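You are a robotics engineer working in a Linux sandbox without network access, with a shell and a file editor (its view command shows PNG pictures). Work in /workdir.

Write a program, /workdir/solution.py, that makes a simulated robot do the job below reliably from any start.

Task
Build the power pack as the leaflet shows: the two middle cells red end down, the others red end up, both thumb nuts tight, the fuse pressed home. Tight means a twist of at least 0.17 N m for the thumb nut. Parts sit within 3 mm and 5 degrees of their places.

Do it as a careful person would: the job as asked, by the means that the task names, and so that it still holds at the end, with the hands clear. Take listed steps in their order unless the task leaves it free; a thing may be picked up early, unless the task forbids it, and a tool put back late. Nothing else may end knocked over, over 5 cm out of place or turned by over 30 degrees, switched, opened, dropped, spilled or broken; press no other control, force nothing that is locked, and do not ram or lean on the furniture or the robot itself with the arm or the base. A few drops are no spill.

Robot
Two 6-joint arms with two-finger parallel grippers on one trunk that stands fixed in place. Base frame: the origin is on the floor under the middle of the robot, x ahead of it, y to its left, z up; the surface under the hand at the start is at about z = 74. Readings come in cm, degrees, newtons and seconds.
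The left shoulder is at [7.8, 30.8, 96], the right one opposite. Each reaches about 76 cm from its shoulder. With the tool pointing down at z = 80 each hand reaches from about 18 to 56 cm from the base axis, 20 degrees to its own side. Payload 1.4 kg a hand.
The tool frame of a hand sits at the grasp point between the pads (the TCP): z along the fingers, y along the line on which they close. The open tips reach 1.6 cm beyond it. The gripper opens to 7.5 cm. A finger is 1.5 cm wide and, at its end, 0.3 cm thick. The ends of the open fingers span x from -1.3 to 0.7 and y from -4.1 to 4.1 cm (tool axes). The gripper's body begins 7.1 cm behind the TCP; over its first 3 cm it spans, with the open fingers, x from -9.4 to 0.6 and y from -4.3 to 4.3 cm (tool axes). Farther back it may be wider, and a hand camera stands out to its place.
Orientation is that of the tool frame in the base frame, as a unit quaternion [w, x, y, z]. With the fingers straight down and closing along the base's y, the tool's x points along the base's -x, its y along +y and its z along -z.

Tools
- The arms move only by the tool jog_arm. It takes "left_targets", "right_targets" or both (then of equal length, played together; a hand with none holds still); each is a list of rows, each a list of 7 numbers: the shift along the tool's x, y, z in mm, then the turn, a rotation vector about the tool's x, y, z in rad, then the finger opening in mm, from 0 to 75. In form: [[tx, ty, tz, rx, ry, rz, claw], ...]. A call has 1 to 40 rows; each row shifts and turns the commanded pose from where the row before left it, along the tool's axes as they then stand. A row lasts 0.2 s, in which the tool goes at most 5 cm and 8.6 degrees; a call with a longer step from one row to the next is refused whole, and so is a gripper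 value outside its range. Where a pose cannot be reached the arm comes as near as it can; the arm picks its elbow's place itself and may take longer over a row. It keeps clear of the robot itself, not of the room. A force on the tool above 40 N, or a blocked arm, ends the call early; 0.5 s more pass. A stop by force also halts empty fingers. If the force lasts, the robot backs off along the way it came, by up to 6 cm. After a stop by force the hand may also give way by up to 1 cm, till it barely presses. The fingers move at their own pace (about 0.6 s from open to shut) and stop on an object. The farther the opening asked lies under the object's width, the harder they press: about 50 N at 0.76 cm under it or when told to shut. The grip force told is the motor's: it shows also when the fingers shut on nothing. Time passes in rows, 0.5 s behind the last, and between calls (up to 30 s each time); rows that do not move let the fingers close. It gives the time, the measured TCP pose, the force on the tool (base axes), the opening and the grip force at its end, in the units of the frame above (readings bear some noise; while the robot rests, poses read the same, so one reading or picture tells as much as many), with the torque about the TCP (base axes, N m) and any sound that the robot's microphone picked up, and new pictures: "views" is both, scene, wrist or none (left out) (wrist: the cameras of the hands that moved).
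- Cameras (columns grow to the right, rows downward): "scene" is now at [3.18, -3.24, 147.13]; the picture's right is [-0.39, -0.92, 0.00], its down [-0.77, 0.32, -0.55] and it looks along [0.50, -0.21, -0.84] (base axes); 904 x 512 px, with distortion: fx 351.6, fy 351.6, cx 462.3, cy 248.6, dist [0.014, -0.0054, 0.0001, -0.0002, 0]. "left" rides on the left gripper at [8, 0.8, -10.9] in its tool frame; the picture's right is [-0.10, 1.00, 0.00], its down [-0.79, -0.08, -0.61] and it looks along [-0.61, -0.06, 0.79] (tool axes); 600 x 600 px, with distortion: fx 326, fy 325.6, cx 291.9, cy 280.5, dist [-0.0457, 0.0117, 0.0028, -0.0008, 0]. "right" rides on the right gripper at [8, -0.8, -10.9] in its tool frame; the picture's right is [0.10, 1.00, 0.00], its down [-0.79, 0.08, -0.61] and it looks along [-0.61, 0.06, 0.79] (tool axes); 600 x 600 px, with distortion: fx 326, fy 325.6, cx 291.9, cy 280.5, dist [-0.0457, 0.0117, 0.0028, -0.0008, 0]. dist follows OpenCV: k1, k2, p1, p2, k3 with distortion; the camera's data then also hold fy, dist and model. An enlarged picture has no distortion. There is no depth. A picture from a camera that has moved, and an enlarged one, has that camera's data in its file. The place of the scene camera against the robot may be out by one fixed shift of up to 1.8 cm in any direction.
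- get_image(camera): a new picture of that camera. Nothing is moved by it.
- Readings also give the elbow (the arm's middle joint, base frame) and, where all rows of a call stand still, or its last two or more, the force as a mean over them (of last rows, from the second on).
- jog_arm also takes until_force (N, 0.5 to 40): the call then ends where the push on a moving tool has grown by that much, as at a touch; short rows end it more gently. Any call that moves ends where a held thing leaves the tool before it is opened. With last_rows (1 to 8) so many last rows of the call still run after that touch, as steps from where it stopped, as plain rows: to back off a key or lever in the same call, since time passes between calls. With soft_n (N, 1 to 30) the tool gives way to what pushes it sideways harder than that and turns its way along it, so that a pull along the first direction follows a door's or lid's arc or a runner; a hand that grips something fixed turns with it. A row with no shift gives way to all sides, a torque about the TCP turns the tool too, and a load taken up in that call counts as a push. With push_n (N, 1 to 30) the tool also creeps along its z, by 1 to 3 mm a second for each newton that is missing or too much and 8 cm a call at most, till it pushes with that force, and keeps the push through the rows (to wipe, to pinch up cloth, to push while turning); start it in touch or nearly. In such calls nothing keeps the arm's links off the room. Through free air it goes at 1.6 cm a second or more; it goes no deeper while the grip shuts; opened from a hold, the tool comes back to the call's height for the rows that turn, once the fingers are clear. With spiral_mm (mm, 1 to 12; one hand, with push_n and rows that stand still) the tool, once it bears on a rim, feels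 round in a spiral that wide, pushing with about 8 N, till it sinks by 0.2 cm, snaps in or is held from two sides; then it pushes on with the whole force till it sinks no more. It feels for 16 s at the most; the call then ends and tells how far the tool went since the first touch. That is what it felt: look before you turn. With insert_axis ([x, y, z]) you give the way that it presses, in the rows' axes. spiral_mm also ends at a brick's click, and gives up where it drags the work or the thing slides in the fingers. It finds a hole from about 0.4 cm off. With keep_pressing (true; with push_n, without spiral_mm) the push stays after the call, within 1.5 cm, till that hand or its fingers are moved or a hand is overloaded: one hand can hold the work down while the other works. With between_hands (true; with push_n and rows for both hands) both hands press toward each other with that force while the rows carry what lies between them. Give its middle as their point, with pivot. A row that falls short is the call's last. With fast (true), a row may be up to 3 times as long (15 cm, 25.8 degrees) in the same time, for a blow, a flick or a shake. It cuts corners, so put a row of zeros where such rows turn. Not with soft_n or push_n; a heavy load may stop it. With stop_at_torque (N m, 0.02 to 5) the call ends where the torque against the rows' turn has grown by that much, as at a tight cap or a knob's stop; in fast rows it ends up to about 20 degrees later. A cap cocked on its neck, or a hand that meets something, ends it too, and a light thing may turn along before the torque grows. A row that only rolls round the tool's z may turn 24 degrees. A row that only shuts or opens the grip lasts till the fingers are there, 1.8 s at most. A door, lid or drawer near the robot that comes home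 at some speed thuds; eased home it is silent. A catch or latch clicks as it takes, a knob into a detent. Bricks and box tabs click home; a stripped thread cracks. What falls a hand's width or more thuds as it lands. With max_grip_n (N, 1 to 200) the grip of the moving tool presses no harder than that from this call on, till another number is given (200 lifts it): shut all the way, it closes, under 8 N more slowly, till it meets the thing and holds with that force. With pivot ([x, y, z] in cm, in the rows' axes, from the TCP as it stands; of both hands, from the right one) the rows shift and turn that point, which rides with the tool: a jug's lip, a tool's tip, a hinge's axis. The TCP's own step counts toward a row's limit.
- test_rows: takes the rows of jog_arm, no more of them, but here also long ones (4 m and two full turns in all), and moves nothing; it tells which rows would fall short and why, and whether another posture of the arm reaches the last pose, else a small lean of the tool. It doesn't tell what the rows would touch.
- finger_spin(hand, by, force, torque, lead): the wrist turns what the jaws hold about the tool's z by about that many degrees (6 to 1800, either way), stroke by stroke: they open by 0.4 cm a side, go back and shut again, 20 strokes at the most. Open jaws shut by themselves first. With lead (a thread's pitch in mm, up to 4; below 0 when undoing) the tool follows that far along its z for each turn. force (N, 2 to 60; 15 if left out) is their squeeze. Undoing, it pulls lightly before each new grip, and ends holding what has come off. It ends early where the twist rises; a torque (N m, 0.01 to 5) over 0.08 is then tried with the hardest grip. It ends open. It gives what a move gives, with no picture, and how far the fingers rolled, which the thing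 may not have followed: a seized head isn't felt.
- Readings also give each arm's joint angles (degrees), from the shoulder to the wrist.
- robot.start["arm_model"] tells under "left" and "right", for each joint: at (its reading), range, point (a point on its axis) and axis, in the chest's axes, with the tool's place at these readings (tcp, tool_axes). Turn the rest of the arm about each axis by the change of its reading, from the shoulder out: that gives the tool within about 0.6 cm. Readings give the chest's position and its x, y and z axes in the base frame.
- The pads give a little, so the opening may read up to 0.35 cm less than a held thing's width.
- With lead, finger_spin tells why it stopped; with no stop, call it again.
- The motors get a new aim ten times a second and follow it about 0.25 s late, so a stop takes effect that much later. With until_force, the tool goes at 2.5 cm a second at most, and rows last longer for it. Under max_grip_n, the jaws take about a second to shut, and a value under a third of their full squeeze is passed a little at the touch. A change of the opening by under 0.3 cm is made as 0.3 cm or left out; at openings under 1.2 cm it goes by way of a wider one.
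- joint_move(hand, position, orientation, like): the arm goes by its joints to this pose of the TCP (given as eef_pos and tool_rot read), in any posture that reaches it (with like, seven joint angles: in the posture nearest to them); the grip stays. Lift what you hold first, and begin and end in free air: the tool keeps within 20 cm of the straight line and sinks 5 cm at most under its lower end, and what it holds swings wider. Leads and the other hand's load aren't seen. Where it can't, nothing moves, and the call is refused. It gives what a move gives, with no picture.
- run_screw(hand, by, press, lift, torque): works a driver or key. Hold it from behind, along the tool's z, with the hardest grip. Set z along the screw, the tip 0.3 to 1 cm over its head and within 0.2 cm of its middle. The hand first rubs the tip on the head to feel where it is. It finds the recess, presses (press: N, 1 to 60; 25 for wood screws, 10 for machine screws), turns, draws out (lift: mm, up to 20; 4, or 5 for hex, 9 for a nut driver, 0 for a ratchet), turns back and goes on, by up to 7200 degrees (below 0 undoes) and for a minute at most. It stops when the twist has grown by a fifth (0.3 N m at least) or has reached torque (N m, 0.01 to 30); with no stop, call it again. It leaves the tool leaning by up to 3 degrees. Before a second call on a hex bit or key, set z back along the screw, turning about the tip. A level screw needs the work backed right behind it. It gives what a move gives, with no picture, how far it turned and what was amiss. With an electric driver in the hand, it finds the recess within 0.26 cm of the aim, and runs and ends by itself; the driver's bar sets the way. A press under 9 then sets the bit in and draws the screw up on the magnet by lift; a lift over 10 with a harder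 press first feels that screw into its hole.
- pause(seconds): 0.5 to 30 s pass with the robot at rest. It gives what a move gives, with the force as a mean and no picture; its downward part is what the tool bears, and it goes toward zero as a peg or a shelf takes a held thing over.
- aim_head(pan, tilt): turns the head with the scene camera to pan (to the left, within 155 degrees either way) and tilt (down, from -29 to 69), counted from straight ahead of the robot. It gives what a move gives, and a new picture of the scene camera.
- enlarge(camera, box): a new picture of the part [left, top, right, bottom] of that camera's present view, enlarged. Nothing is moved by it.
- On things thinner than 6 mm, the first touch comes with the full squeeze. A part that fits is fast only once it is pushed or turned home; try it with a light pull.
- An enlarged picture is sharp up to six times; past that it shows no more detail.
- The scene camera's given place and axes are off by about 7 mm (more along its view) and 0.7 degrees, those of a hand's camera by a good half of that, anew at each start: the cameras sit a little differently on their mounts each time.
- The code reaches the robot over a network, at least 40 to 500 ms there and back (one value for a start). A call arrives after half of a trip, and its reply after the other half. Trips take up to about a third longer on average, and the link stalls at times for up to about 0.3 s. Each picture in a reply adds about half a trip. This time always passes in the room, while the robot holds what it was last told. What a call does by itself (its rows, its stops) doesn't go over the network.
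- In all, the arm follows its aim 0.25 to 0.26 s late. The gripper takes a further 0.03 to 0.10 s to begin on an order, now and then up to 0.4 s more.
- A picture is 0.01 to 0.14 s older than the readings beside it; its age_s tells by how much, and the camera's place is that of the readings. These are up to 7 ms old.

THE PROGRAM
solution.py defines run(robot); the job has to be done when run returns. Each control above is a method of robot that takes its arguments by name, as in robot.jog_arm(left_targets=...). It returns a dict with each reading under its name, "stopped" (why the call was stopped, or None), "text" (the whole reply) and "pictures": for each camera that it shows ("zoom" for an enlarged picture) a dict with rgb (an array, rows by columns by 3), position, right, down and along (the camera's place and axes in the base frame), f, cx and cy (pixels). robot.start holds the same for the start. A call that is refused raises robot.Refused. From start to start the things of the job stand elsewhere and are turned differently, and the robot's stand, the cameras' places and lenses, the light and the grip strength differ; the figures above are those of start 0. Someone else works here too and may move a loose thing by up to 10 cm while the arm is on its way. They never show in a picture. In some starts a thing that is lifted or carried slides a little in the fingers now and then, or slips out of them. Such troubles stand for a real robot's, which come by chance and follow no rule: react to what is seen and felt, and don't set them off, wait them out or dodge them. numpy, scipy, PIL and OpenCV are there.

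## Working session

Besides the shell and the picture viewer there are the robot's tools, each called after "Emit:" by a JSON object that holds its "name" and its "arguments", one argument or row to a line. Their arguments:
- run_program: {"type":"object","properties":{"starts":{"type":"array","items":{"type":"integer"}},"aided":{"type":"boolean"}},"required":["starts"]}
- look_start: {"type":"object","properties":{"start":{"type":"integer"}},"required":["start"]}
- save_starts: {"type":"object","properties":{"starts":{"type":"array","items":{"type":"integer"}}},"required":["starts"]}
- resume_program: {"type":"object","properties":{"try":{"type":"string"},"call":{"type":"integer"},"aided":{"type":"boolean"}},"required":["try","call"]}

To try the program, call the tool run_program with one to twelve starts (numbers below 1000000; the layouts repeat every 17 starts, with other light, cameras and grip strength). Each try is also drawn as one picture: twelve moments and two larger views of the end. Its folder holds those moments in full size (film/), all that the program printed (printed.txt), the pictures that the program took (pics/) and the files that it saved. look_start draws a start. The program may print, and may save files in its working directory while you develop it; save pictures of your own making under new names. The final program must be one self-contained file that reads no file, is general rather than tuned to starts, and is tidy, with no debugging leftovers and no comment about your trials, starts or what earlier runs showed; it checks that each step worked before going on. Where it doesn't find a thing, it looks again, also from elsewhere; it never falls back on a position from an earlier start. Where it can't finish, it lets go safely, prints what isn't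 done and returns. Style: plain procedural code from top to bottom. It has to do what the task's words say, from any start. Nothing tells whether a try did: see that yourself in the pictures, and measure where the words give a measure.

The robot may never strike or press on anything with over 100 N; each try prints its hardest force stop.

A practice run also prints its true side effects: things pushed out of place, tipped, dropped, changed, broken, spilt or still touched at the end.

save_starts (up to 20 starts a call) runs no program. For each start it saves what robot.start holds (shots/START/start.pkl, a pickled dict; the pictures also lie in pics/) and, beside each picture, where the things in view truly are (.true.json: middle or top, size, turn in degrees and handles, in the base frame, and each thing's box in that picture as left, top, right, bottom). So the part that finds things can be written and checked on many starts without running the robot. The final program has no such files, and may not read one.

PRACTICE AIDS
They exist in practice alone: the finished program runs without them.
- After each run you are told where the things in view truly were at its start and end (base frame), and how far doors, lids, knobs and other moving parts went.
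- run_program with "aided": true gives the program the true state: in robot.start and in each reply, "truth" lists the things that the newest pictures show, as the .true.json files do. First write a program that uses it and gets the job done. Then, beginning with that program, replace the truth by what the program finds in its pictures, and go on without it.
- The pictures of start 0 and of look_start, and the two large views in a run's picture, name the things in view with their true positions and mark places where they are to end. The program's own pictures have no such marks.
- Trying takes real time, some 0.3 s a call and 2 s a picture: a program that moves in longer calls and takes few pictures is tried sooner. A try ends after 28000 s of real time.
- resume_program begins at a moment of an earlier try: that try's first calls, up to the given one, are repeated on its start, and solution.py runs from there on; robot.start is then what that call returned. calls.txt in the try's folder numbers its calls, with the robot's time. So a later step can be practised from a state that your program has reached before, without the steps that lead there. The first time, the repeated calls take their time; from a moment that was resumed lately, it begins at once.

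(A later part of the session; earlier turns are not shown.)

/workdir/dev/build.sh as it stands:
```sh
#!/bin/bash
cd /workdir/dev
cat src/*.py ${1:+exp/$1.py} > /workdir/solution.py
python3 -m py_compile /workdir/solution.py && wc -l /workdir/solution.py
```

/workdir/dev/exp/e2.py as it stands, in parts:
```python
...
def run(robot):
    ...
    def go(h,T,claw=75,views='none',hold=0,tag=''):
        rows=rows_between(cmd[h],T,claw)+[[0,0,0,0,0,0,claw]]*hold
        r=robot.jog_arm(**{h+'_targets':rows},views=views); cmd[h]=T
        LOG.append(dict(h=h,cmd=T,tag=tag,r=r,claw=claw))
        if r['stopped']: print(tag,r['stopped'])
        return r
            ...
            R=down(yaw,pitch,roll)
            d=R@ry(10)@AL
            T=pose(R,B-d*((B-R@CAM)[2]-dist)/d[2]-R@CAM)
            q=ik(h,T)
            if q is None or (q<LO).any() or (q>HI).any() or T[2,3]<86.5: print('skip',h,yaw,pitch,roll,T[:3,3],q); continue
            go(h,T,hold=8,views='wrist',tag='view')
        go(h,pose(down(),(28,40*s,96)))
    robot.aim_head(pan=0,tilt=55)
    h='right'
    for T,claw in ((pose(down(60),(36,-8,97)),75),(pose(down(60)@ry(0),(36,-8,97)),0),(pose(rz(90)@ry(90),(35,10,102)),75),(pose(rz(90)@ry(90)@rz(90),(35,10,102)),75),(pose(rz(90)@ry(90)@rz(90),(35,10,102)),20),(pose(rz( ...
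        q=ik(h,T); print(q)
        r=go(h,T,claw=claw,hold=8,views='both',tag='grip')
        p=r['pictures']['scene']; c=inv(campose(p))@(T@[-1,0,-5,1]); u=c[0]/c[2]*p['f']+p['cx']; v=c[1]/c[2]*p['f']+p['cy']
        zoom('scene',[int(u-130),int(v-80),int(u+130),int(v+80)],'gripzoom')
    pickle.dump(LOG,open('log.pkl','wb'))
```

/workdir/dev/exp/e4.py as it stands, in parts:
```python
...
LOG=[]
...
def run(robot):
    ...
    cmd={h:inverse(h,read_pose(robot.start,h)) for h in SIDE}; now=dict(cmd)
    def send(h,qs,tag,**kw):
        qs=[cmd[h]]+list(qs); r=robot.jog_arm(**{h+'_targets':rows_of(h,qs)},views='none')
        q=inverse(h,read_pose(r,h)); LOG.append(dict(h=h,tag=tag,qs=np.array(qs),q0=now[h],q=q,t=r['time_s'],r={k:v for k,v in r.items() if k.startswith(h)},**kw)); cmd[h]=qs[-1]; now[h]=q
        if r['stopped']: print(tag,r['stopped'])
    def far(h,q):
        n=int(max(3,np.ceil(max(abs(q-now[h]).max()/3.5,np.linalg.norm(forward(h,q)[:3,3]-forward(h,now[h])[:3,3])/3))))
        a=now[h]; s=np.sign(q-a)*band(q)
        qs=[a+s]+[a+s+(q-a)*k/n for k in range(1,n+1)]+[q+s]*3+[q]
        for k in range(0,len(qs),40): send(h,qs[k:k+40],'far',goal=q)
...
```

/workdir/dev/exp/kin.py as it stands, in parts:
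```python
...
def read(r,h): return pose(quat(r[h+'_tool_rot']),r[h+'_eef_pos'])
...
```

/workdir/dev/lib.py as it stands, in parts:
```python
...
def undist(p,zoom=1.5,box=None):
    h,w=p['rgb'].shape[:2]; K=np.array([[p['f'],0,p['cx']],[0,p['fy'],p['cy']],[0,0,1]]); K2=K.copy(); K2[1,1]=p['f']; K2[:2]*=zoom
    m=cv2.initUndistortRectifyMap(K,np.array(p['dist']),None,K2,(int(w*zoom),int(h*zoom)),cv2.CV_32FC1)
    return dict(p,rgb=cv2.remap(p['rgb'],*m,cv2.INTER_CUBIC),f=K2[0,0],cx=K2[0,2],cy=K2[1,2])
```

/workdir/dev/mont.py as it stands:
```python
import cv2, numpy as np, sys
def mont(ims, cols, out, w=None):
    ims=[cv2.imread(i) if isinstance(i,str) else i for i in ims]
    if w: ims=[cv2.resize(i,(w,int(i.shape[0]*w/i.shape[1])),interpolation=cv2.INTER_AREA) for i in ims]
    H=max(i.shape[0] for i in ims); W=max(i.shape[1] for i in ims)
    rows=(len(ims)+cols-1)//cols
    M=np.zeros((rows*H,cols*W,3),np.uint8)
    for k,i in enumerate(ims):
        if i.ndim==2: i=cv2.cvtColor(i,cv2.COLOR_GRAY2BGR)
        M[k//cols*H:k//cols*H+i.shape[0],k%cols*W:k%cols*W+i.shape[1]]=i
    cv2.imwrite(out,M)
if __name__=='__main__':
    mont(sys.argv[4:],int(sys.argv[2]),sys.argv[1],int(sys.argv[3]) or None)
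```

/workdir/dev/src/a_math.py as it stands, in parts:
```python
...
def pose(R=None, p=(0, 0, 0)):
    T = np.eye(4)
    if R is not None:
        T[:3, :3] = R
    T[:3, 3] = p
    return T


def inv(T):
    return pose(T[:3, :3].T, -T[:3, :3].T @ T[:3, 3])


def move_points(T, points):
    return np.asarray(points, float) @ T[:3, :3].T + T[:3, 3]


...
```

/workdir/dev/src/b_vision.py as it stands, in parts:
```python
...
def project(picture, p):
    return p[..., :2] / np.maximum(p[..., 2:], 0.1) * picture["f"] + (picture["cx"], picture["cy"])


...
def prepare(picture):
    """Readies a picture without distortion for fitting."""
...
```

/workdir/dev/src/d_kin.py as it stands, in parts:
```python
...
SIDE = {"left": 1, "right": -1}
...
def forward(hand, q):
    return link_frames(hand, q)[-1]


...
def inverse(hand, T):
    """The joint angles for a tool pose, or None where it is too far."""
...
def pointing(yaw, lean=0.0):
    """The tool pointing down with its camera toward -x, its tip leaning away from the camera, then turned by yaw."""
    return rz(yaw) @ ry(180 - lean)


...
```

Emit:
{"name": "run_program", "arguments": {
  "starts": [5,3],
  "aided": true
}}

```text
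start 5: the program ran to its end; ended at 339 s after 190 calls; force stops 0; side effects: none; picture: runs/007_start5/film.png
truly, at the start (base frame, cm): pack base middle [59.9, -2.5, 78.9], turned -84.0 degrees; cell middle [64.8, 15.1, 77.2], turned -48.0 degrees; cell middle [60.2, 14.7, 77.2], turned -79.0 degrees; cell middle [54.9, 12.1, 77.6], turned -90.0 degrees; cell middle [40.7, 24.1, 77.2], turned 64.0 degrees; cell middle [49.5, 16.7, 77.6], turned -90.0 degrees; cell middle [34.2, 7.6, 77.2], turned 117.0 degrees; spacer frame middle [34.4, 18.6, 74.4], turned 93.0 degrees; wide contact cap middle [40.8, -28.7, 74.6], turned -71.0 degrees; narrow contact cap middle [54.2, -36.0, 74.6], turned 173.0 degrees; protection board middle [41.7, 9.5, 75.4], turned 76.0 degrees; thumb nut middle [43.4, -10.7, 74.7], turned -44.0 degrees; thumb nut middle [41.1, -15.8, 74.7], turned -126.0 degrees; fuse middle [34.0, -13.0, 74.4], turned -175.0 degrees; blue plug middle [38.1, 41.5, 74.6], turned -90.0 degrees; white plug middle [37.9, 37.0, 74.6], turned -90.0 degrees
truly, at the end (base frame, cm): pack base middle [59.9, -2.5, 78.9], turned -84.0 degrees; cell middle [64.8, 15.1, 77.2], turned -48.0 degrees; cell middle [60.2, 14.7, 77.2], turned -79.0 degrees; cell middle [54.9, 12.1, 77.6], turned -90.0 degrees; cell middle [40.7, 24.1, 77.2], turned 64.0 degrees; cell middle [49.5, 16.7, 77.6], turned -90.0 degrees; cell middle [34.2, 7.6, 77.2], turned 117.0 degrees; spacer frame middle [34.4, 18.6, 74.4], turned 93.0 degrees; wide contact cap middle [40.8, -28.7, 74.6], turned -71.0 degrees; narrow contact cap middle [54.2, -36.0, 74.6], turned 173.0 degrees; protection board middle [41.7, 9.5, 75.4], turned 76.0 degrees; thumb nut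 middle [43.4, -10.7, 74.7], turned -44.0 degrees; thumb nut middle [41.1, -15.8, 74.7], turned -126.0 degrees; fuse middle [34.0, -13.0, 74.4], turned -175.0 degrees; blue plug middle [38.1, 41.5, 74.6], turned -90.0 degrees; white plug middle [37.9, 37.0, 74.6], turned -90.0 degrees

start 3: the program ran to its end; ended at 353 s after 190 calls; force stops 0; side effects: none; picture: runs/007_start3/film.png
truly, at the start (base frame, cm): pack base middle [44.0, -2.5, 78.9], turned -5.0 degrees; cell middle [54.5, 18.2, 77.2], turned 142.0 degrees; cell middle [42.7, 13.7, 77.6], turned -66.0 degrees; cell middle [44.6, 9.5, 77.6], turned -66.0 degrees; cell middle [35.9, 15.7, 77.6], turned -66.0 degrees; cell middle [37.8, 11.5, 77.6], turned -66.0 degrees; cell middle [26.3, -17.1, 77.2], turned 178.0 degrees; spacer frame middle [27.0, 12.4, 74.4], turned -101.0 degrees; wide contact cap middle [33.1, -35.3, 74.6], turned 83.0 degrees; narrow contact cap middle [29.8, -21.2, 74.6], turned 84.0 degrees; protection board middle [48.3, -26.8, 75.8], turned 157.0 degrees; thumb nut middle [29.2, -9.3, 74.7], turned -67.0 degrees; thumb nut middle [24.2, -28.0, 74.7], turned -51.0 degrees; fuse middle [43.0, -16.3, 74.4], turned -83.0 degrees; board rest middle [44.1, -30.0, 75.0], turned -88.0 degrees; cell holder middle [40.2, 12.6, 74.8], turned -66.0 degrees
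truly, at the end (base frame, cm): pack base middle [44.0, -2.5, 78.9], turned -5.0 degrees; cell middle [54.5, 18.2, 77.2], turned 142.0 degrees; cell middle [42.7, 13.7, 77.6], turned -66.0 degrees; cell middle [44.6, 9.5, 77.6], turned -66.0 degrees; cell middle [35.9, 15.7, 77.6], turned -66.0 degrees; cell middle [37.8, 11.5, 77.6], turned -66.0 degrees; cell middle [26.3, -17.1, 77.2], turned 178.0 degrees; spacer frame middle [27.0, 12.4, 74.4], turned -101.0 degrees; wide contact cap middle [33.1, -35.3, 74.6], turned 83.0 degrees; narrow contact cap middle [29.8, -21.2, 74.6], turned 84.0 degrees; protection board middle [48.3, -26.8, 75.8], turned 157.0 degrees; thumb nut middle [29.2, -9.3, 74.7], turned -67.0 degrees; thumb nut middle [24.2, -28.0, 74.7], turned -51.0 degrees; fuse middle [43.0, -16.3, 74.4], turned -83.0 degrees; blue plug middle [28.1, 36.5, 74.6], turned -90.0 degrees; white plug middle [27.9, 32.0, 74.6], turned -90.0 degrees
```

```bash
cd /workdir/dev; cat > an9.py <<'E'
from lib import *
def band(q): return np.array([.2,.72+.95*np.sin(np.radians(q[1])),.7,.62,.65,.55])
for run in ('007_start5','007_start3'):
  L=pickle.load(open(f'/workdir/runs/{run}/log.pkl','rb'))
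  for h in SIDE:
    print(run,h)
    if run=='007_start5' and h=='right':
        S=[l for l in L if l['h']==h and l['tag']=='stair']
        for l in S: print('stair',l['qs'][-1]-S[0]['q0'],l['q']-S[0]['q0'])
    print('far',np.array([l['q']-l['goal'] for l in L if l['h']==h and l['tag']=='far']).round(2).tolist())
    S=[l for l in L if l['h']==h and l['tag']=='step']
    for j in range(6):
        d=np.array([l['d'][j] for l in S]); m=np.array([(l['q']-l['q0'])[j] for l in S]); g=np.array([l['gain'] for l in S]); hold=np.array([l['hold'] for l in S]); b=np.array([band(l['q0'])[j] for l in S]); P=np.arange(len(S))//22
        e=(m-d)*np.sign(d)
        print(j,'over: ',' '.join('%5.2f'%e[(P==p)&(g==1)&(abs(d)>.2)].mean() for p in range(3)),'| hold1 %.2f hold3 %.2f'%tuple(e[(hold==k)&(g==1)&(abs(d)>.2)].mean() for k in (1,3)),'small %.2f big %.2f'%(e[(abs(d)<.2)&(g==1)].mean(),e[(abs(d)>.8)&(g==1)].mean()),'bias',' '.join('%5.2f'%(m-d)[P==p].mean() for p in range(3)),'std %.2f'%e.std())
E
python3 an9.py
```

```text
007_start5 left
far [[0.31, 0.36, 0.01, 0.14, 0.0, 0.08], [0.23, -0.23, 0.09, 0.17, -0.11, 0.15], [0.14, 0.34, 0.1, 0.15, -0.01, -0.0], [0.1, -0.24, 0.9, 0.19, 0.11, -0.14], [-0.26, 0.32, -0.49, 0.21, -0.15, 0.2]]
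0 over:  -0.20 -0.18 -0.19 | hold1 -0.18 hold3 -0.20 small -0.05 big -0.25 bias  0.01  0.09  0.09 std 0.12
1 over:  -0.06 -0.02 -0.17 | hold1 -0.09 hold3 -0.08 small -0.03 big -0.09 bias  0.03  0.07  0.07 std 0.16
2 over:  -0.29 -0.37 -0.40 | hold1 -0.26 hold3 -0.42 small 0.02 big -0.44 bias  0.16  0.28  0.35 std 0.33
3 over:  -0.02 -0.03 -0.15 | hold1 -0.07 hold3 -0.04 small 0.08 big -0.15 bias  0.01 -0.05 -0.06 std 0.17
4 over:  -0.03 -0.05 -0.06 | hold1 -0.09 hold3 0.00 small 0.10 big -0.06 bias -0.01 -0.06  0.02 std 0.13
5 over:  -0.05 -0.09  0.00 | hold1 -0.03 hold3 -0.06 small 0.06 big -0.08 bias  0.09  0.09  0.06 std 0.14
007_start5 right
stair [0.08 0.2  0.2  0.2  0.2  0.2 ] [ 0.16  0.06 -0.05  0.1  -0.02 -0.  ]
stair [0.16 0.4  0.4  0.4  0.4  0.4 ] [0.18 0.06 0.11 0.06 0.08 0.02]
stair [0.24 0.6  0.6  0.6  0.6  0.6 ] [0.24 0.05 0.17 0.01 0.08 0.08]
stair [0.32 0.8  0.8  0.8  0.8  0.8 ] [ 0.24 -0.    0.22  0.24  0.05  0.07]
stair [0.4 1.  1.  1.  1.  1. ] [0.29 0.22 0.1  0.63 0.33 0.26]
stair [0.48 1.2  1.2  1.2  1.2  1.2 ] [0.37 0.14 0.71 0.6  0.6  0.47]
stair [0.56 1.4  1.4  1.4  1.4  1.4 ] [0.37 0.16 0.82 0.95 0.76 0.67]
stair [0.64 1.6  1.6  1.6  1.6  1.6 ] [0.39 0.09 1.6  0.95 0.99 1.08]
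stair [0.72 1.8  1.8  1.8  1.8  1.8 ] [0.47 0.38 1.61 1.04 1.28 1.15]
stair [0.8 2.  2.  2.  2.  2. ] [0.45 0.76 1.53 1.43 1.28 1.32]
stair [0.88 2.2  2.2  2.2  2.2  2.2 ] [0.56 1.07 1.6  1.67 1.63 1.68]
stair [0.46 0.73 1.47 1.44 1.45 1.46] [0.53 1.04 1.54 1.66 1.65 1.65]
stair [0.38 0.53 1.27 1.24 1.25 1.26] [0.52 1.08 1.45 1.71 1.65 1.65]
stair [0.3  0.33 1.07 1.04 1.05 1.06] [0.37 0.99 1.46 1.78 1.55 1.49]
stair [0.22 0.13 0.87 0.84 0.85 0.86] [0.37 0.87 1.57 1.57 1.59 1.39]
stair [ 0.14 -0.07  0.67  0.64  0.65  0.66] [0.26 0.95 1.16 1.62 1.29 1.13]
stair [ 0.06 -0.27  0.47  0.44  0.45  0.46] [0.3  0.91 1.1  1.38 1.34 1.08]
stair [-0.02 -0.47  0.27  0.24  0.25  0.26] [0.19 0.88 1.05 1.08 1.06 0.71]
stair [-0.1  -0.67  0.07  0.04  0.05  0.06] [0.24 0.87 0.71 1.07 0.89 0.52]
stair [-0.18 -0.87 -0.13 -0.16 -0.15 -0.14] [0.22 0.81 0.59 0.78 0.85 0.41]
stair [-0.26 -1.07 -0.33 -0.36 -0.35 -0.34] [0.01 0.51 0.28 0.54 0.39 0.06]
stair [-0.34 -1.27 -0.53 -0.56 -0.55 -0.54] [ 0.02  0.37  0.04  0.44  0.34 -0.02]
far [[0.37, 0.38, -0.21, 0.14, 0.15, 0.26], [-0.15, 0.1, -0.33, 0.4, -0.28, 0.04], [0.11, -0.19, 0.19, 0.16, 0.34, 0.24], [-0.19, -0.01, -0.27, 1.09, -0.31, -0.13], [0.64, -0.08, 0.1, 0.09, 0.31, 0.41]]
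0 over:  -0.17 -0.12 -0.05 | hold1 -0.11 hold3 -0.09 small -0.04 big -0.10 bias -0.08  0.05 -0.02 std 0.11
1 over:  -0.16 -0.21 -0.21 | hold1 -0.26 hold3 -0.16 small -0.08 big -0.21 bias  0.02  0.01 -0.11 std 0.16
2 over:  -0.33 -0.23 -0.30 | hold1 -0.27 hold3 -0.29 small 0.02 big -0.25 bias  0.12  0.16  0.26 std 0.26
3 over:  -0.01 -0.08 -0.19 | hold1 -0.14 hold3 -0.04 small 0.09 big -0.21 bias  0.15  0.17  0.16 std 0.25
4 over:  -0.09 -0.13 -0.16 | hold1 -0.19 hold3 -0.09 small -0.01 big -0.16 bias  0.02  0.07  0.07 std 0.14
5 over:  -0.05 -0.04 -0.10 | hold1 -0.12 hold3 0.00 small 0.02 big -0.10 bias -0.02  0.02 -0.04 std 0.16
007_start3 left
far [[-0.1, -0.04, 0.01, 0.44, 0.06, -0.22], [-0.01, 0.08, -0.36, 0.19, -0.14, -0.2], [0.08, 0.19, -0.16, 0.33, -0.17, -0.16], [-0.24, 0.19, -0.14, 0.54, -0.17, 0.09], [0.15, 0.12, 0.17, -0.09, 0.15, 0.27]]
0 over:  -0.25 -0.16 -0.19 | hold1 -0.12 hold3 -0.27 small -0.06 big -0.21 bias -0.17 -0.05 -0.03 std 0.15
1 over:  -0.13 -0.08 -0.03 | hold1 -0.08 hold3 -0.09 small -0.04 big 0.02 bias  0.01  0.21  0.04 std 0.26
2 over:  -0.28 -0.26 -0.20 | hold1 -0.28 hold3 -0.23 small -0.03 big -0.42 bias  0.11  0.07  0.04 std 0.26
3 over:  -0.15 -0.08 -0.30 | hold1 -0.21 hold3 -0.15 small 0.01 big -0.19 bias  0.12  0.12  0.15 std 0.26
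4 over:  -0.08 -0.01 -0.04 | hold1 -0.11 hold3 -0.01 small 0.03 big -0.05 bias -0.04 -0.07 -0.07 std 0.13
5 over:  -0.14 -0.32 -0.20 | hold1 -0.19 hold3 -0.26 small -0.01 big -0.24 bias -0.25 -0.21 -0.05 std 0.21
007_start3 right
far [[0.45, -0.36, 0.89, -0.12, 0.2, 0.34], [-0.41, -0.19, -0.1, -0.01, -0.28, -0.45], [-0.14, -0.17, 0.66, -0.12, 0.15, -0.05], [-0.1, -0.1, 0.61, 0.14, -0.36, -0.18], [0.39, -0.02, -0.23, 0.36, 0.05, 0.05]]
0 over:  -0.22 -0.25 -0.23 | hold1 -0.21 hold3 -0.26 small 0.00 big -0.26 bias -0.03 -0.00  0.03 std 0.15
1 over:  -0.19 -0.23 -0.24 | hold1 -0.23 hold3 -0.22 small -0.01 big -0.31 bias  0.20  0.22  0.29 std 0.28
2 over:  -0.24 -0.20 -0.15 | hold1 -0.28 hold3 -0.15 small -0.08 big -0.21 bias  0.04  0.15 -0.00 std 0.26
3 over:  -0.08 -0.06 -0.12 | hold1 -0.14 hold3 -0.01 small 0.13 big -0.17 bias  0.00  0.05  0.13 std 0.20
4 over:  -0.19 -0.20 -0.28 | hold1 -0.26 hold3 -0.21 small -0.07 big -0.26 bias  0.01  0.11 -0.18 std 0.13
5 over:  -0.18 -0.15 -0.12 | hold1 -0.29 hold3 -0.04 small -0.04 big -0.21 bias -0.17 -0.09 -0.18 std 0.21
```

```bash
cd /workdir/dev; cat > an9.py <<'E'
from lib import *
def qj(l):
    h=l['h']; j=np.array(l['r'][h+'_joint angles']); s=-SIDE[h]
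    return np.array([s*j[0],j[1],j[3],j[4],s*(j[5]-90),s*j[6]])
for run,h in (('007_start5','right'),('007_start3','left')):
    L=pickle.load(open(f'/workdir/runs/{run}/log.pkl','rb'))
    S=[l for l in L if l['h']==h and l['tag']=='stair']
    print(S[0]['q0'],qj(S[0]))
    for l in S: print('%.1f'%(l['qs'][-1]-S[0]['q0'])[1],qj(l)-qj(S[0]),l['q']-qj(l),l['r'][h+'_eef_pos'],(forward(h,qj(l))[:3,3]-l['r'][h+'_eef_pos']),l['r'].get(h+'_force'))
E
python3 an9.py
```

```text
[ 33.61  25.41  89.75  64.25  -4.31 -17.96] [ 33.8  25.4  89.8  64.3  -4.3 -18. ]
0.2 [0. 0. 0. 0. 0. 0.] [-0.03  0.07 -0.1   0.04 -0.03  0.04] [34.4, -11.13, 90.73] [-0.03 -0.01 -0.  ] [2.1, 0.9, 1.3]
0.4 [0.  0.1 0.  0.1 0.  0.1] [-0.01 -0.03  0.06 -0.09  0.07 -0.04] [34.35, -11.18, 90.67] [-0.02  0.02  0.01] [0.9, 0.0, 0.5]
0.6 [0.  0.1 0.  0.1 0.1 0.1] [ 0.05 -0.04  0.13 -0.14 -0.03  0.02] [34.32, -11.15, 90.65] [ 0.02 -0.03  0.03] [1.3, 0.6, 0.7]
0.8 [0.1 0.1 0.1 0.3 0.1 0.2] [-0.05 -0.09  0.07 -0.11 -0.06 -0.09] [34.22, -11.21, 90.68] [-0.03  0.   -0.02] [1.8, 0.8, 1.7]
1.0 [0.1 0.1 0.2 0.5 0.3 0.3] [ 0.    0.12 -0.14  0.08  0.01 -0.  ] [34.13, -11.31, 90.63] [-0.02 -0.01  0.01] [0.8, 0.6, 2.2]
1.2 [0.2 0.1 0.7 0.5 0.6 0.6] [-0.02  0.05 -0.04  0.05 -0.01 -0.09] [33.9, -11.49, 90.46] [-0.01  0.01  0.01] [0.4, 0.1, 1.8]
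1.4 [0.2 0.1 0.8 0.9 0.7 0.7] [-0.01  0.06 -0.03 -0.    0.04  0.01] [33.74, -11.63, 90.44] [-0.02  0.01  0.03] [0.1, -1.3, 2.5]
1.6 [0.2 0.2 1.5 1.  1.  1. ] [ 0.   -0.1   0.05 -0.1  -0.02  0.12] [33.42, -11.88, 90.21] [-0.01 -0.03 -0.03] [0.2, -0.8, 2.2]
1.8 [0.3 0.4 1.5 1.1 1.3 1.2] [-0.02 -0.01  0.06 -0.12 -0.04 -0.01] [33.38, -11.95, 90.06] [-0.02 -0.01  0.03] [0.3, -0.6, 1.6]
2.0 [0.3 0.7 1.5 1.4 1.3 1.3] [-0.04  0.07 -0.01 -0.02 -0.03  0.06] [33.24, -12.04, 89.92] [-0.01  0.    0.03] [-0.4, -0.9, 2.5]
2.2 [0.4 1.1 1.6 1.6 1.7 1.8] [-0.03 -0.02 -0.05  0.02 -0.08 -0.07] [33.1, -12.15, 89.76] [-0.01 -0.01 -0.03] [-0.9, -0.8, 1.8]
0.7 [0.3 1.  1.5 1.7 1.6 1.7] [ 0.04  0.04 -0.01 -0.09  0.04 -0.01] [33.15, -12.15, 89.8] [-0.03 -0.03  0.03] [1.0, 0.5, -1.5]
0.5 [0.3 1.  1.5 1.6 1.6 1.7] [ 0.03  0.08 -0.09  0.06  0.04 -0.01] [33.17, -12.14, 89.81] [-0.01 -0.02  0.01] [0.0, -0.4, 0.0]
0.3 [0.2 1.  1.5 1.7 1.5 1.5] [-0.02 -0.01 -0.08  0.02  0.04  0.03] [33.19, -12.21, 89.86] [-0.04 -0.   -0.03] [-2.3, -1.5, -1.5]
0.1 [0.2 0.9 1.4 1.6 1.5 1.4] [-0.02 -0.03  0.12 -0.08  0.07  0.03] [33.24, -12.2, 89.87] [0.   0.04 0.03] [-2.5, -0.9, -2.0]
-0.1 [0.1 0.9 1.1 1.6 1.3 1.1] [-0.03  0.06  0.01 -0.03 -0.02  0.07] [33.39, -12.09, 89.96] [-0.    0.    0.04] [-1.8, -1.3, -1.7]
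-0.3 [0.1 0.9 1.1 1.3 1.3 1.1] [ 0.01  0.02 -0.05  0.03  0.03  0.02] [33.5, -12.01, 89.98] [-0.01 -0.01 -0.01] [-0.5, -0.2, -2.4]
-0.5 [0.1 0.9 1.  1.1 1.1 0.8] [-0.1  -0.01  0.   -0.07 -0.05 -0.04] [33.64, -11.93, 89.98] [-0.05  0.02  0.  ] [-0.2, 0.4, -3.4]
-0.7 [0.  0.8 0.7 1.  0.8 0.5] [ 0.05  0.08 -0.04  0.02  0.08  0.06] [33.76, -11.77, 90.1] [ 0.   -0.01  0.03] [0.8, 0.6, -2.7]
-0.9 [0.  0.8 0.5 0.7 0.8 0.5] [ 0.03  0.01  0.04  0.03  0.03 -0.05] [33.92, -11.67, 90.15] [0.03 0.01 0.02] [-2.0, 0.5, -2.7]
-1.1 [-0.1  0.6  0.2  0.5  0.5  0.2] [-0.08 -0.09  0.03 -0.01 -0.12 -0.1 ] [34.18, -11.52, 90.4] [-0.01  0.02 -0.04] [-0.5, 0.9, -2.2]
-1.3 [-0.2  0.3  0.1  0.3  0.3  0.1] [ 0.03  0.08 -0.11  0.09  0.03 -0.07] [34.32, -11.41, 90.55] [-0.01 -0.01 -0.  ] [-0.2, -0.4, -3.5]
[-29.03  23.78  89.33  63.77   2.06  15.84] [-28.9  23.7  89.4  63.8   2.1  15.9]
0.2 [0. 0. 0. 0. 0. 0.] [-0.04  0.16 -0.15  0.08 -0.02 -0.08] [36.57, 13.78, 91.8] [-0.01  0.03  0.03] [1.3, 0.3, 0.1]
0.4 [0.1 0.1 0.  0.  0.  0. ] [-0.05 -0.   -0.04  0.03 -0.02 -0.09] [36.57, 13.84, 91.79] [ 0.01  0.03 -0.02] [-0.6, -0.6, 1.0]
0.6 [-0.1  0.1  0.   0.   0.   0. ] [ 0.05  0.08 -0.09  0.12 -0.01  0.02] [36.53, 13.8, 91.77] [-0.01 -0.04  0.  ] [0.1, 0.0, 0.4]
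0.8 [0.  0.1 0.  0.1 0.  0. ] [ 0.02  0.04 -0.05  0.13  0.01 -0.01] [36.49, 13.86, 91.78] [ 0.02 -0.03 -0.  ] [1.8, -0.7, 1.5]
1.0 [0.1 0.1 0.4 0.2 0.2 0. ] [ 0.01  0.09 -0.1   0.07  0.09  0.07] [36.31, 13.93, 91.62] [-0.01  0.02  0.01] [0.9, -0.9, 2.7]
1.2 [0.1 0.1 0.6 0.4 0.5 0.4] [ 0.06  0.07 -0.02  0.04  0.08  0.09] [36.12, 14.01, 91.53] [ 0.   -0.02  0.03] [-1.2, -0.3, 1.3]
1.4 [0.2 0.1 0.9 0.7 0.8 0.5] [-0.05  0.06  0.05 -0.06 -0.05 -0.01] [35.86, 14.09, 91.41] [0.01 0.01 0.06] [0.2, -0.4, 1.9]
1.6 [0.3 0.4 1.1 1.  1.1 0.9] [ 0.02  0.02 -0.1   0.    0.07  0.04] [35.7, 14.19, 91.27] [-0.04  0.03 -0.03] [-0.1, -0.6, 2.0]
1.8 [0.3 0.4 1.5 1.  1.2 1.2] [ 0.03 -0.03 -0.02  0.03  0.02  0.02] [35.49, 14.32, 91.12] [-0.01 -0.01 -0.02] [0.8, -1.1, 1.9]
2.0 [0.6 0.8 1.5 1.4 1.5 1.6] [-0.05  0.09  0.01 -0.01  0.03 -0.03] [35.34, 14.47, 90.85] [0.03 0.03 0.05] [-1.7, -0.2, 2.0]
2.2 [0.5 0.9 1.5 1.4 1.6 1.6] [ 0.06  0.06 -0.03  0.06  0.06 -0.02] [35.31, 14.45, 90.83] [ 0.01 -0.02  0.02] [0.3, -0.3, 2.7]
0.6 [0.4 0.8 1.5 1.4 1.5 1.6] [-0.01 -0.05  0.14 -0.12  0.03 -0.05] [35.29, 14.39, 90.87] [0.02 0.01 0.03] [-1.7, 0.6, -0.8]
0.4 [0.3 0.8 1.5 1.3 1.5 1.5] [ 0.02 -0.01  0.07  0.01  0.02  0.09] [35.29, 14.35, 90.88] [ 0.03 -0.03  0.02] [-2.4, 1.4, -1.7]
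0.2 [0.4 0.8 1.5 1.3 1.5 1.5] [ 0.   -0.06  0.09 -0.07  0.01  0.06] [35.34, 14.38, 90.89] [ 0.   -0.01  0.01] [-1.8, 1.4, -1.1]
0.0 [0.3 0.8 1.5 1.3 1.5 1.4] [-0.05  0.03 -0.07  0.01 -0.1   0.01] [35.34, 14.3, 90.91] [-0.03  0.02 -0.01] [-2.8, 0.6, -2.1]
-0.2 [0.3 0.8 0.9 1.3 1.2 1.3] [-0.04 -0.   -0.06  0.06  0.03  0.11] [35.61, 14.22, 91.14] [ 0.    0.02 -0.03] [-1.0, 1.3, -2.0]
-0.4 [0.2 0.7 0.9 1.3 1.  1.1] [ 0.    0.05 -0.04 -0.01 -0.01 -0.01] [35.63, 14.22, 91.16] [-0.02  0.01  0.01] [-1.4, 2.2, -3.4]
-0.6 [0.2 0.7 0.7 1.  1.  1. ] [-0.01 -0.01  0.07 -0.03  0.06  0.07] [35.78, 14.11, 91.2] [0.03 0.   0.02] [-1.1, 2.3, -2.9]
-0.8 [0.  0.7 0.5 0.9 0.6 0.7] [ 0.04 -0.09  0.14 -0.15  0.06  0.05] [35.92, 14.03, 91.28] [-0.01 -0.    0.01] [-1.2, -0.1, -2.8]
-1.0 [0.  0.4 0.5 0.3 0.4 0.5] [-0.04 -0.06  0.01 -0.06  0.05  0.05] [36.18, 13.89, 91.45] [-0.01  0.04 -0.03] [1.5, -1.2, -2.4]
-1.2 [-0.1  0.   0.5  0.1  0.3  0.3] [ 0.03 -0.05 -0.03  0.01 -0.03  0.06] [36.28, 13.86, 91.68] [-0.03 -0.02 -0.04] [1.7, -0.6, -2.2]
-1.4 [-0.2 -0.3  0.2 -0.1  0.1 -0.1] [-0.08 -0.03  0.14 -0.06 -0.04  0.03] [36.4, 13.68, 91.88] [0.05 0.01 0.04] [0.8, 0.5, -2.4]
```

```bash
cd /workdir/dev; python3 - <<'E'
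s=open('exp/e4.py').read()
s=s[:s.index("    for h in SIDE:\n        s=SIDE[h]")]
s=s.replace("def send(h,qs,tag,**kw):","def send(h,qs,tag,views='none',**kw):").replace("views='none')\n        q=inv","views=views)\n        q=inv").replace("if k.startswith(h)},","if k.startswith(h) or k=='pictures'},")
s+='''    h='right'
    far(h,inverse(h,pose(pointing(30,10),(36,-6,90))))
    for k in range(5): send(h,[cmd[h]]*2,'zero',views='wrist')
    for j in (0,1,2,3):
        a=cmd[h]; e=np.eye(6)[j]; b=band(a)[j]*.7
        for k in range(14): send(h,[a+e*(b+k*.08)]*2,'s%d'%j,views='wrist')
        send(h,[a+e*.7],'rel')
    pickle.dump(LOG,open('log.pkl','wb'))
'''
open('exp/e5.py','w').write(s)
E
./build.sh e5
```

```text
466 /workdir/solution.py
```

Emit:
{"name": "run_program", "arguments": {
  "starts": [3],
  "aided": true
}}

```text
start 3: the program ran to its end; ended at 95 s after 68 calls; force stops 0; side effects: none; picture: runs/008_start3/film.png
truly, at the start (base frame, cm): pack base middle [44.0, -2.5, 78.9], turned -5.0 degrees; cell middle [54.5, 18.2, 77.2], turned 142.0 degrees; cell middle [42.7, 13.7, 77.6], turned -66.0 degrees; cell middle [44.6, 9.5, 77.6], turned -66.0 degrees; cell middle [35.9, 15.7, 77.6], turned -66.0 degrees; cell middle [37.8, 11.5, 77.6], turned -66.0 degrees; cell middle [26.3, -17.1, 77.2], turned 178.0 degrees; spacer frame middle [27.0, 12.4, 74.4], turned -101.0 degrees; wide contact cap middle [33.1, -35.3, 74.6], turned 83.0 degrees; narrow contact cap middle [29.8, -21.2, 74.6], turned 84.0 degrees; protection board middle [48.3, -26.8, 75.8], turned 157.0 degrees; thumb nut middle [29.2, -9.3, 74.7], turned -67.0 degrees; thumb nut middle [24.2, -28.0, 74.7], turned -51.0 degrees; fuse middle [43.0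, -16.3, 74.4], turned -83.0 degrees; board rest middle [44.1, -30.0, 75.0], turned -88.0 degrees; cell holder middle [40.2, 12.6, 74.8], turned -66.0 degrees
truly, at the end (base frame, cm): pack base middle [44.0, -2.5, 78.9], turned -5.0 degrees; cell middle [54.5, 18.2, 77.2], turned 142.0 degrees; cell middle [42.7, 13.7, 77.6], turned -66.0 degrees; cell middle [44.6, 9.5, 77.6], turned -66.0 degrees; cell middle [35.9, 15.7, 77.6], turned -66.0 degrees; cell middle [37.8, 11.5, 77.6], turned -66.0 degrees; cell middle [26.3, -17.1, 77.2], turned 178.0 degrees; spacer frame middle [27.0, 12.4, 74.4], turned -101.0 degrees; wide contact cap middle [33.1, -35.3, 74.6], turned 83.0 degrees; narrow contact cap middle [29.8, -21.2, 74.6], turned 84.0 degrees; protection board middle [48.3, -26.8, 75.8], turned 157.0 degrees; thumb nut middle [29.2, -9.3, 74.7], turned -67.0 degrees; thumb nut middle [24.2, -28.0, 74.7], turned -51.0 degrees; fuse middle [43.0, -16.3, 74.4], turned -83.0 degrees; cell holder middle [40.2, 12.6, 74.8], turned -66.0 degrees; blue plug middle [28.1, 36.5, 74.6], turned -90.0 degrees
```

```bash
cd /workdir/dev; cat > an9.py <<'E'
from lib import *
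L=pickle.load(open(f'/workdir/runs/008_start3/log.pkl','rb')); h='right'
S=[l for l in L if l['r'].get('pictures')]
P=[prepare(undist(l['r']['pictures'][h])) for l in S]
M=inv(forward(h,S[0]['q']))@P[0]['frame']
g=[cv2.cvtColor(p['image'],cv2.COLOR_RGB2GRAY)[40:296,320:576] for p in P]; w=cv2.createHanningWindow((256,256),cv2.CV_32F)
X=(P[0]['frame']@np.r_[np.array([448-P[0]['cx'],168-P[0]['cy'],P[0]['f']])/P[0]['f']*27,1])[:3]
for k,(l,p) in enumerate(zip(S,P)):
    qc=inverse(h,p['frame']@inv(M)); d=cv2.phaseCorrelate(g[max(k-1,0)].copy(),g[k].copy(),w)[0]
    u=lambda F:project(p,move_points(inv(F),X)); k0=max(k-1,0)
    print(l['tag'],(l['qs'][-1]-S[0]['q'])[:4],'read',(l['q']-S[0]['q'])[:5],'cam',(qc-S[0]['q'])[:5],'px',np.array(d).round(1),(u(forward(h,l['q'])@M)-u(forward(h,S[k0]['q'])@M)).round(1),(u(p['frame'])-u(P[k0]['frame'])).round(1))
E
python3 an9.py
```

```text
zero [ 0.36  0.45 -1.15  0.21] read [0. 0. 0. 0. 0.] cam [ 0.  0. -0.  0.  0.] px [ 0. -0.] [0. 0.] [0. 0.]
zero [ 0.36  0.45 -1.15  0.21] read [-0.01  0.02 -0.03  0.01 -0.  ] cam [-0.   -0.01  0.01 -0.01  0.  ] px [-0.  -0.3] [ 0.1 -0.2] [ 0.  -0.1]
zero [ 0.36  0.45 -1.15  0.21] read [ 0.    0.03 -0.06  0.04  0.  ] cam [-0.01 -0.   -0.01 -0.02  0.  ] px [-0.1 -0.2] [-0.1 -0.2] [ 0.1 -0.3]
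zero [ 0.36  0.45 -1.15  0.21] read [-0.01  0.04 -0.09  0.04 -0.  ] cam [ 0.   -0.   -0.04 -0.    0.  ] px [-0.  -0.2] [ 0.1 -0.2] [-0.2 -0.3]
zero [ 0.36  0.45 -1.15  0.21] read [ 0.01  0.05 -0.12  0.07  0.  ] cam [-0.   -0.01 -0.03 -0.01  0.  ] px [ 0.  -0.2] [-0.1 -0.2] [ 0.  -0.1]
s0 [ 0.5   0.45 -1.15  0.21] read [ 0.07  0.06 -0.15  0.1   0.  ] cam [ 0.05 -0.01 -0.04 -0.02 -0.02] px [-0.  -0.3] [-0.6 -0.1] [-0.8 -0.2]
s0 [ 0.58  0.45 -1.15  0.21] read [ 0.18 -0.02 -0.07 -0.01  0.06] cam [ 0.14  0.04 -0.14  0.02  0.  ] px [-0.1 -0.3] [-0.9 -1. ] [-1.  -0.8]
s0 [ 0.66  0.45 -1.15  0.21] read [ 0.18 -0.02 -0.09  0.01  0.06] cam [ 0.15  0.05 -0.16  0.02  0.  ] px [-0.2 -0.2] [ 0.  -0.1] [-0.2 -0.2]
s0 [ 0.74  0.45 -1.15  0.21] read [ 0.21 -0.01 -0.1   0.01  0.07] cam [ 0.19  0.05 -0.17  0.01  0.01] px [-0.2 -0.2] [-0.4 -0.1] [-0.4 -0.2]
s0 [ 0.82  0.45 -1.15  0.21] read [ 0.4   0.03 -0.17  0.03  0.09] cam [ 0.39  0.02 -0.13 -0.01  0.01] px [-3.3 -0.3] [-2.2 -0.4] [-2.8  0. ]
s0 [ 0.9   0.45 -1.15  0.21] read [ 0.6   0.01 -0.18  0.07  0.11] cam [ 0.54  0.06 -0.14 -0.05  0.06] px [-2.3 -0.2] [-2.4  0.1] [-1.2 -0.3]
s0 [ 0.98  0.45 -1.15  0.21] read [ 0.62  0.02 -0.22  0.1   0.11] cam [ 0.56  0.05 -0.15 -0.07  0.07] px [-0.4 -0.4] [-0.1 -0.2] [-0.2 -0.4]
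s0 [ 1.06  0.45 -1.15  0.21] read [ 0.74 -0.06 -0.08 -0.1   0.07] cam [ 0.71  0.01 -0.09 -0.1   0.08] px [-1.8 -0. ] [-2.1 -1.3] [-1.8  0.2]
s0 [ 1.14  0.45 -1.15  0.21] read [ 0.79  0.09 -0.3   0.12  0.14] cam [ 0.73  0.03 -0.13 -0.06  0.04] px [-0.1 -0.3] [-0.   0.9] [-0.6 -0. ]
s0 [ 1.22  0.45 -1.15  0.21] read [ 0.92 -0.01 -0.21 -0.04  0.09] cam [ 0.89  0.06 -0.23 -0.    0.05] px [-2.  -0.3] [-2.1 -1.6] [-2.  -0.5]
s0 [ 1.3   0.45 -1.15  0.21] read [ 1.25 -0.01 -0.2  -0.03  0.11] cam [ 1.23  0.01 -0.23 -0.01  0.08] px [-4.8 -0.2] [-3.7  0.3] [-3.8 -0.6]
s0 [ 1.38  0.45 -1.15  0.21] read [ 1.26  0.   -0.22 -0.02  0.11] cam [ 1.22  0.04 -0.27  0.01  0.03] px [-0.1 -0.2] [-0.1 -0.1] [-0.4  0. ]
s0 [ 1.46  0.45 -1.15  0.21] read [ 1.27  0.01 -0.26  0.01  0.12] cam [ 1.23  0.04 -0.29  0.03  0.03] px [-0.1 -0.4] [-0.1 -0.2] [-0.2 -0.4]
s0 [ 1.54  0.45 -1.15  0.21] read [ 1.29  0.04 -0.3   0.02  0.12] cam [ 1.25  0.04 -0.3   0.02  0.03] px [-0.2 -0.3] [-0.3 -0.2] [-0.2 -0.3]
s1 [ 1.06  1.25 -1.15  0.21] read [ 1.08  0.16 -0.35  0.06  0.05] cam [ 1.05  0.23 -0.42  0.06  0.05] px [-0.1  0.7] [2. 1.] [2.6 0.9]
s1 [ 1.06  1.33 -1.15  0.21] read [ 1.09  0.17 -0.37  0.06  0.05] cam [ 1.06  0.23 -0.41  0.06  0.04] px [-0.  -0.2] [-0.1 -0.1] [-0.  -0.1]
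s1 [ 1.06  1.41 -1.15  0.21] read [ 1.11  0.2  -0.41  0.08  0.05] cam [ 1.09  0.25 -0.45  0.06  0.05] px [-0.  -0.2] [-0.3 -0.2] [-0.4 -0.3]
s1 [ 1.06  1.49 -1.15  0.21] read [ 1.07  0.21 -0.4   0.06  0.05] cam [ 1.04  0.24 -0.43  0.06  0.05] px [ 0. -0.] [ 0.5 -0. ] [0.5 0. ]
s1 [ 1.06  1.57 -1.15  0.21] read [ 1.07  0.21 -0.4   0.06  0.05] cam [ 1.05  0.27 -0.46  0.05  0.05] px [0. 0.] [0. 0.] [-0.  -0.1]
s1 [ 1.06  1.65 -1.15  0.21] read [ 1.05  0.22 -0.39  0.04  0.04] cam [ 1.02  0.29 -0.45  0.04  0.05] px [0.  0.1] [0.2 0. ] [0.3 0.1]
s1 [ 1.06  1.73 -1.15  0.21] read [ 1.12  0.49 -0.44  0.07  0.07] cam [ 1.1   0.6  -0.52  0.03  0.05] px [0.  3.2] [-0.6  3.1] [-1.1  2.7]
s1 [ 1.06  1.81 -1.15  0.21] read [ 1.04  0.58 -0.49  0.14  0.02] cam [ 1.06  0.65 -0.5   0.01  0.05] px [-0.  1.] [0.2 1.2] [0.4 0.7]
s1 [ 1.06  1.89 -1.15  0.21] read [ 1.14  0.58 -0.45  0.1   0.02] cam [ 1.15  0.7  -0.52  0.02  0.05] px [-0.1  0.4] [-0.9  0.2] [-1.   0.6]
s1 [ 1.06  1.97 -1.15  0.21] read [ 1.14  0.58 -0.45  0.1   0.02] cam [ 1.15  0.71 -0.52  0.03  0.05] px [0. 0.] [0. 0.] [0.  0.1]
s1 [ 1.06  2.05 -1.15  0.21] read [ 1.2   0.93 -0.55  0.15  0.15] cam [ 1.16  0.84 -0.38  0.01  0.07] px [0.  3.6] [0.6 3.3] [0.2 4.1]
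s1 [ 1.06  2.13 -1.15  0.21] read [ 1.09  1.03 -0.47  0.08  0.09] cam [ 1.06  1.09 -0.5   0.04  0.06] px [-0.1  1.8] [0.8 1.8] [1.2 1.4]
s1 [ 1.06  2.21 -1.15  0.21] read [ 1.11  1.03 -0.47  0.08  0.1 ] cam [ 1.07  1.07 -0.48  0.03  0.07] px [0. 0.] [-0.3  0. ] [-0.1  0.2]
s1 [ 1.06  2.29 -1.15  0.21] read [ 1.11  1.03 -0.45  0.06  0.1 ] cam [ 1.07  1.09 -0.47  0.02  0.07] px [-0.   0.2] [-0.   0.1] [0.  0.2]
s2 [ 1.06  1.15 -0.66  0.21] read [ 1.13  1.03 -0.46  0.08  0.1 ] cam [ 1.09  1.05 -0.46  0.01  0.05] px [-0.  -0.1] [-0.3 -0. ] [-0.5 -0.4]
s2 [ 1.06  1.15 -0.58  0.21] read [ 1.11  1.   -0.42  0.06  0.1 ] cam [ 1.06  1.03 -0.42 -0.    0.05] px [-0.   0.2] [0.3 0.2] [0.4 0.3]
s2 [ 1.06  1.15 -0.5   0.21] read [ 1.11  1.   -0.41  0.04  0.1 ] cam [ 1.06  1.04 -0.41 -0.01  0.05] px [0.  0.2] [-0.   0.1] [0.  0.2]
s2 [ 1.06  1.15 -0.42  0.21] read [ 1.09  0.99 -0.37  0.01  0.09] cam [ 1.04  1.03 -0.39 -0.01  0.05] px [0.  0.3] [0.1 0.2] [0.2 0.2]
s2 [ 1.06  1.15 -0.34  0.21] read [ 1.12  1.01 -0.23 -0.04  0.05] cam [ 1.11  1.   -0.2  -0.05  0.07] px [0. 3.] [-0.8  2.2] [-0.6  2.7]
s2 [ 1.06  1.15 -0.26  0.21] read [ 1.09  0.99  0.29 -0.27  0.07] cam [ 1.06  1.05  0.25 -0.31  0.01] px [-0.   5.7] [0.5 6.2] [0.  5.5]
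s2 [ 1.06  1.15 -0.18  0.21] read [ 1.2   1.02  0.23 -0.21  0.18] cam [ 1.15  1.04  0.25 -0.31  0.06] px [-0.   0.2] [-0.1  0.4] [-0.7  0.1]
s2 [ 1.06  1.15 -0.1   0.21] read [ 1.17  1.02  0.26 -0.23  0.18] cam [ 1.11  1.03  0.27 -0.31  0.05] px [0.  0.1] [0.4 0.1] [0.5 0.2]
s2 [ 1.06  1.15 -0.02  0.21] read [ 1.17  0.94  0.5  -0.29  0.13] cam [ 1.11  1.02  0.45 -0.33  0.07] px [0.1 3.4] [-0.4  2.8] [0.2 3.1]
s2 [1.06 1.15 0.06 0.21] read [ 1.12  1.03  0.38 -0.15  0.08] cam [ 1.07  1.02  0.46 -0.31  0.07] px [-0.   0.2] [0.2 0.7] [0.5 0.3]
s2 [1.06 1.15 0.14 0.21] read [ 1.13  1.01  0.42 -0.17  0.08] cam [ 1.07  1.03  0.45 -0.3   0.07] px [0.  0.1] [-0.1  0.2] [0.  0.1]
s2 [1.06 1.15 0.22 0.21] read [ 1.1   1.01  0.45 -0.2   0.08] cam [ 1.06  1.03  0.48 -0.32  0.07] px [0.1 0.2] [0.4 0.1] [0.2 0.3]
s2 [1.06 1.15 0.3  0.21] read [ 1.01  1.03  0.45 -0.22  0.06] cam [ 1.02  1.07  0.44 -0.27  0.08] px [0.  0.1] [ 1.  -0.1] [0.7 0.5]
s2 [1.06 1.15 0.38 0.21] read [ 1.02  1.01  0.47 -0.23  0.07] cam [ 1.02  1.07  0.44 -0.26  0.08] px [-0.   0.1] [-0.1  0.2] [-0.  0.]
s3 [ 1.06  1.15 -0.45  0.64] read [ 1.1   1.04  0.4  -0.19  0.08] cam [ 1.09  1.05  0.43 -0.27  0.06] px [-0.  -0.1] [-0.9 -0.3] [-1.  -0.5]
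s3 [ 1.06  1.15 -0.45  0.72] read [ 1.16  1.04  0.35 -0.14  0.08] cam [ 1.14  1.04  0.44 -0.28  0.07] px [0. 0.] [-0.6 -0.2] [-0.7 -0.1]
s3 [ 1.06  1.15 -0.45  0.8 ] read [ 1.19  1.02  0.38 -0.15  0.08] cam [ 1.17  1.04  0.45 -0.28  0.07] px [-0.1 -0. ] [-0.4  0.2] [-0.3 -0. ]
s3 [ 1.06  1.15 -0.45  0.88] read [ 1.2   1.03  0.35 -0.12  0.08] cam [ 1.17  1.03  0.45 -0.29  0.07] px [-0. -0.] [-0.1 -0.2] [ 0. -0.]
s3 [ 1.06  1.15 -0.45  0.96] read [1.13 0.97 0.44 0.46 0.06] cam [1.14 1.06 0.37 0.52 0.11] px [0.3 9.6] [1. 9.] [ 1.2 10.1]
s3 [ 1.06  1.15 -0.45  1.04] read [1.13 0.96 0.42 0.48 0.06] cam [1.14 1.08 0.32 0.54 0.11] px [-0.1 -0.1] [ 0.  -0.1] [-0.  -0.4]
s3 [ 1.06  1.15 -0.45  1.12] read [1.12 0.98 0.38 0.51 0.06] cam [1.14 1.06 0.33 0.52 0.11] px [ 0.1 -0.1] [ 0.1 -0.2] [ 0.  -0.3]
s3 [ 1.06  1.15 -0.45  1.2 ] read [1.12 1.01 0.34 0.53 0.06] cam [1.14 1.05 0.32 0.53 0.11] px [-0.1 -0.1] [-0.  -0.3] [ 0.  -0.2]
s3 [ 1.06  1.15 -0.45  1.28] read [1.12 1.   0.32 0.55 0.06] cam [1.13 1.06 0.31 0.53 0.11] px [ 0.  -0.2] [ 0.  -0.1] [ 0.1 -0.3]
s3 [ 1.06  1.15 -0.45  1.36] read [1.11 1.02 0.3  0.56 0.06] cam [1.13 1.05 0.32 0.51 0.11] px [-0. -0.] [ 0.1 -0.1] [ 0.  -0.2]
s3 [ 1.06  1.15 -0.45  1.44] read [1.11 1.02 0.3  0.56 0.06] cam [1.13 1.05 0.32 0.51 0.11] px [ 0.  -0.1] [0. 0.] [ 0. -0.]
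s3 [ 1.06  1.15 -0.45  1.52] read [1.05 0.95 0.33 0.59 0.05] cam [1.05 1.05 0.31 0.51 0.11] px [-0. -0.] [0.8 0.2] [ 1.  -0.2]
s3 [ 1.06  1.15 -0.45  1.6 ] read [1.06 0.93 0.35 0.58 0.05] cam [1.06 1.03 0.32 0.52 0.11] px [-0.  0.] [-0.1  0.1] [-0.1  0. ]
s3 [ 1.06  1.15 -0.45  1.68] read [1.08 1.01 0.24 1.28 0.14] cam [1.07 1.08 0.24 1.24 0.13] px [0.1 9.4] [0.9 8.5] [0.6 8.9]
```

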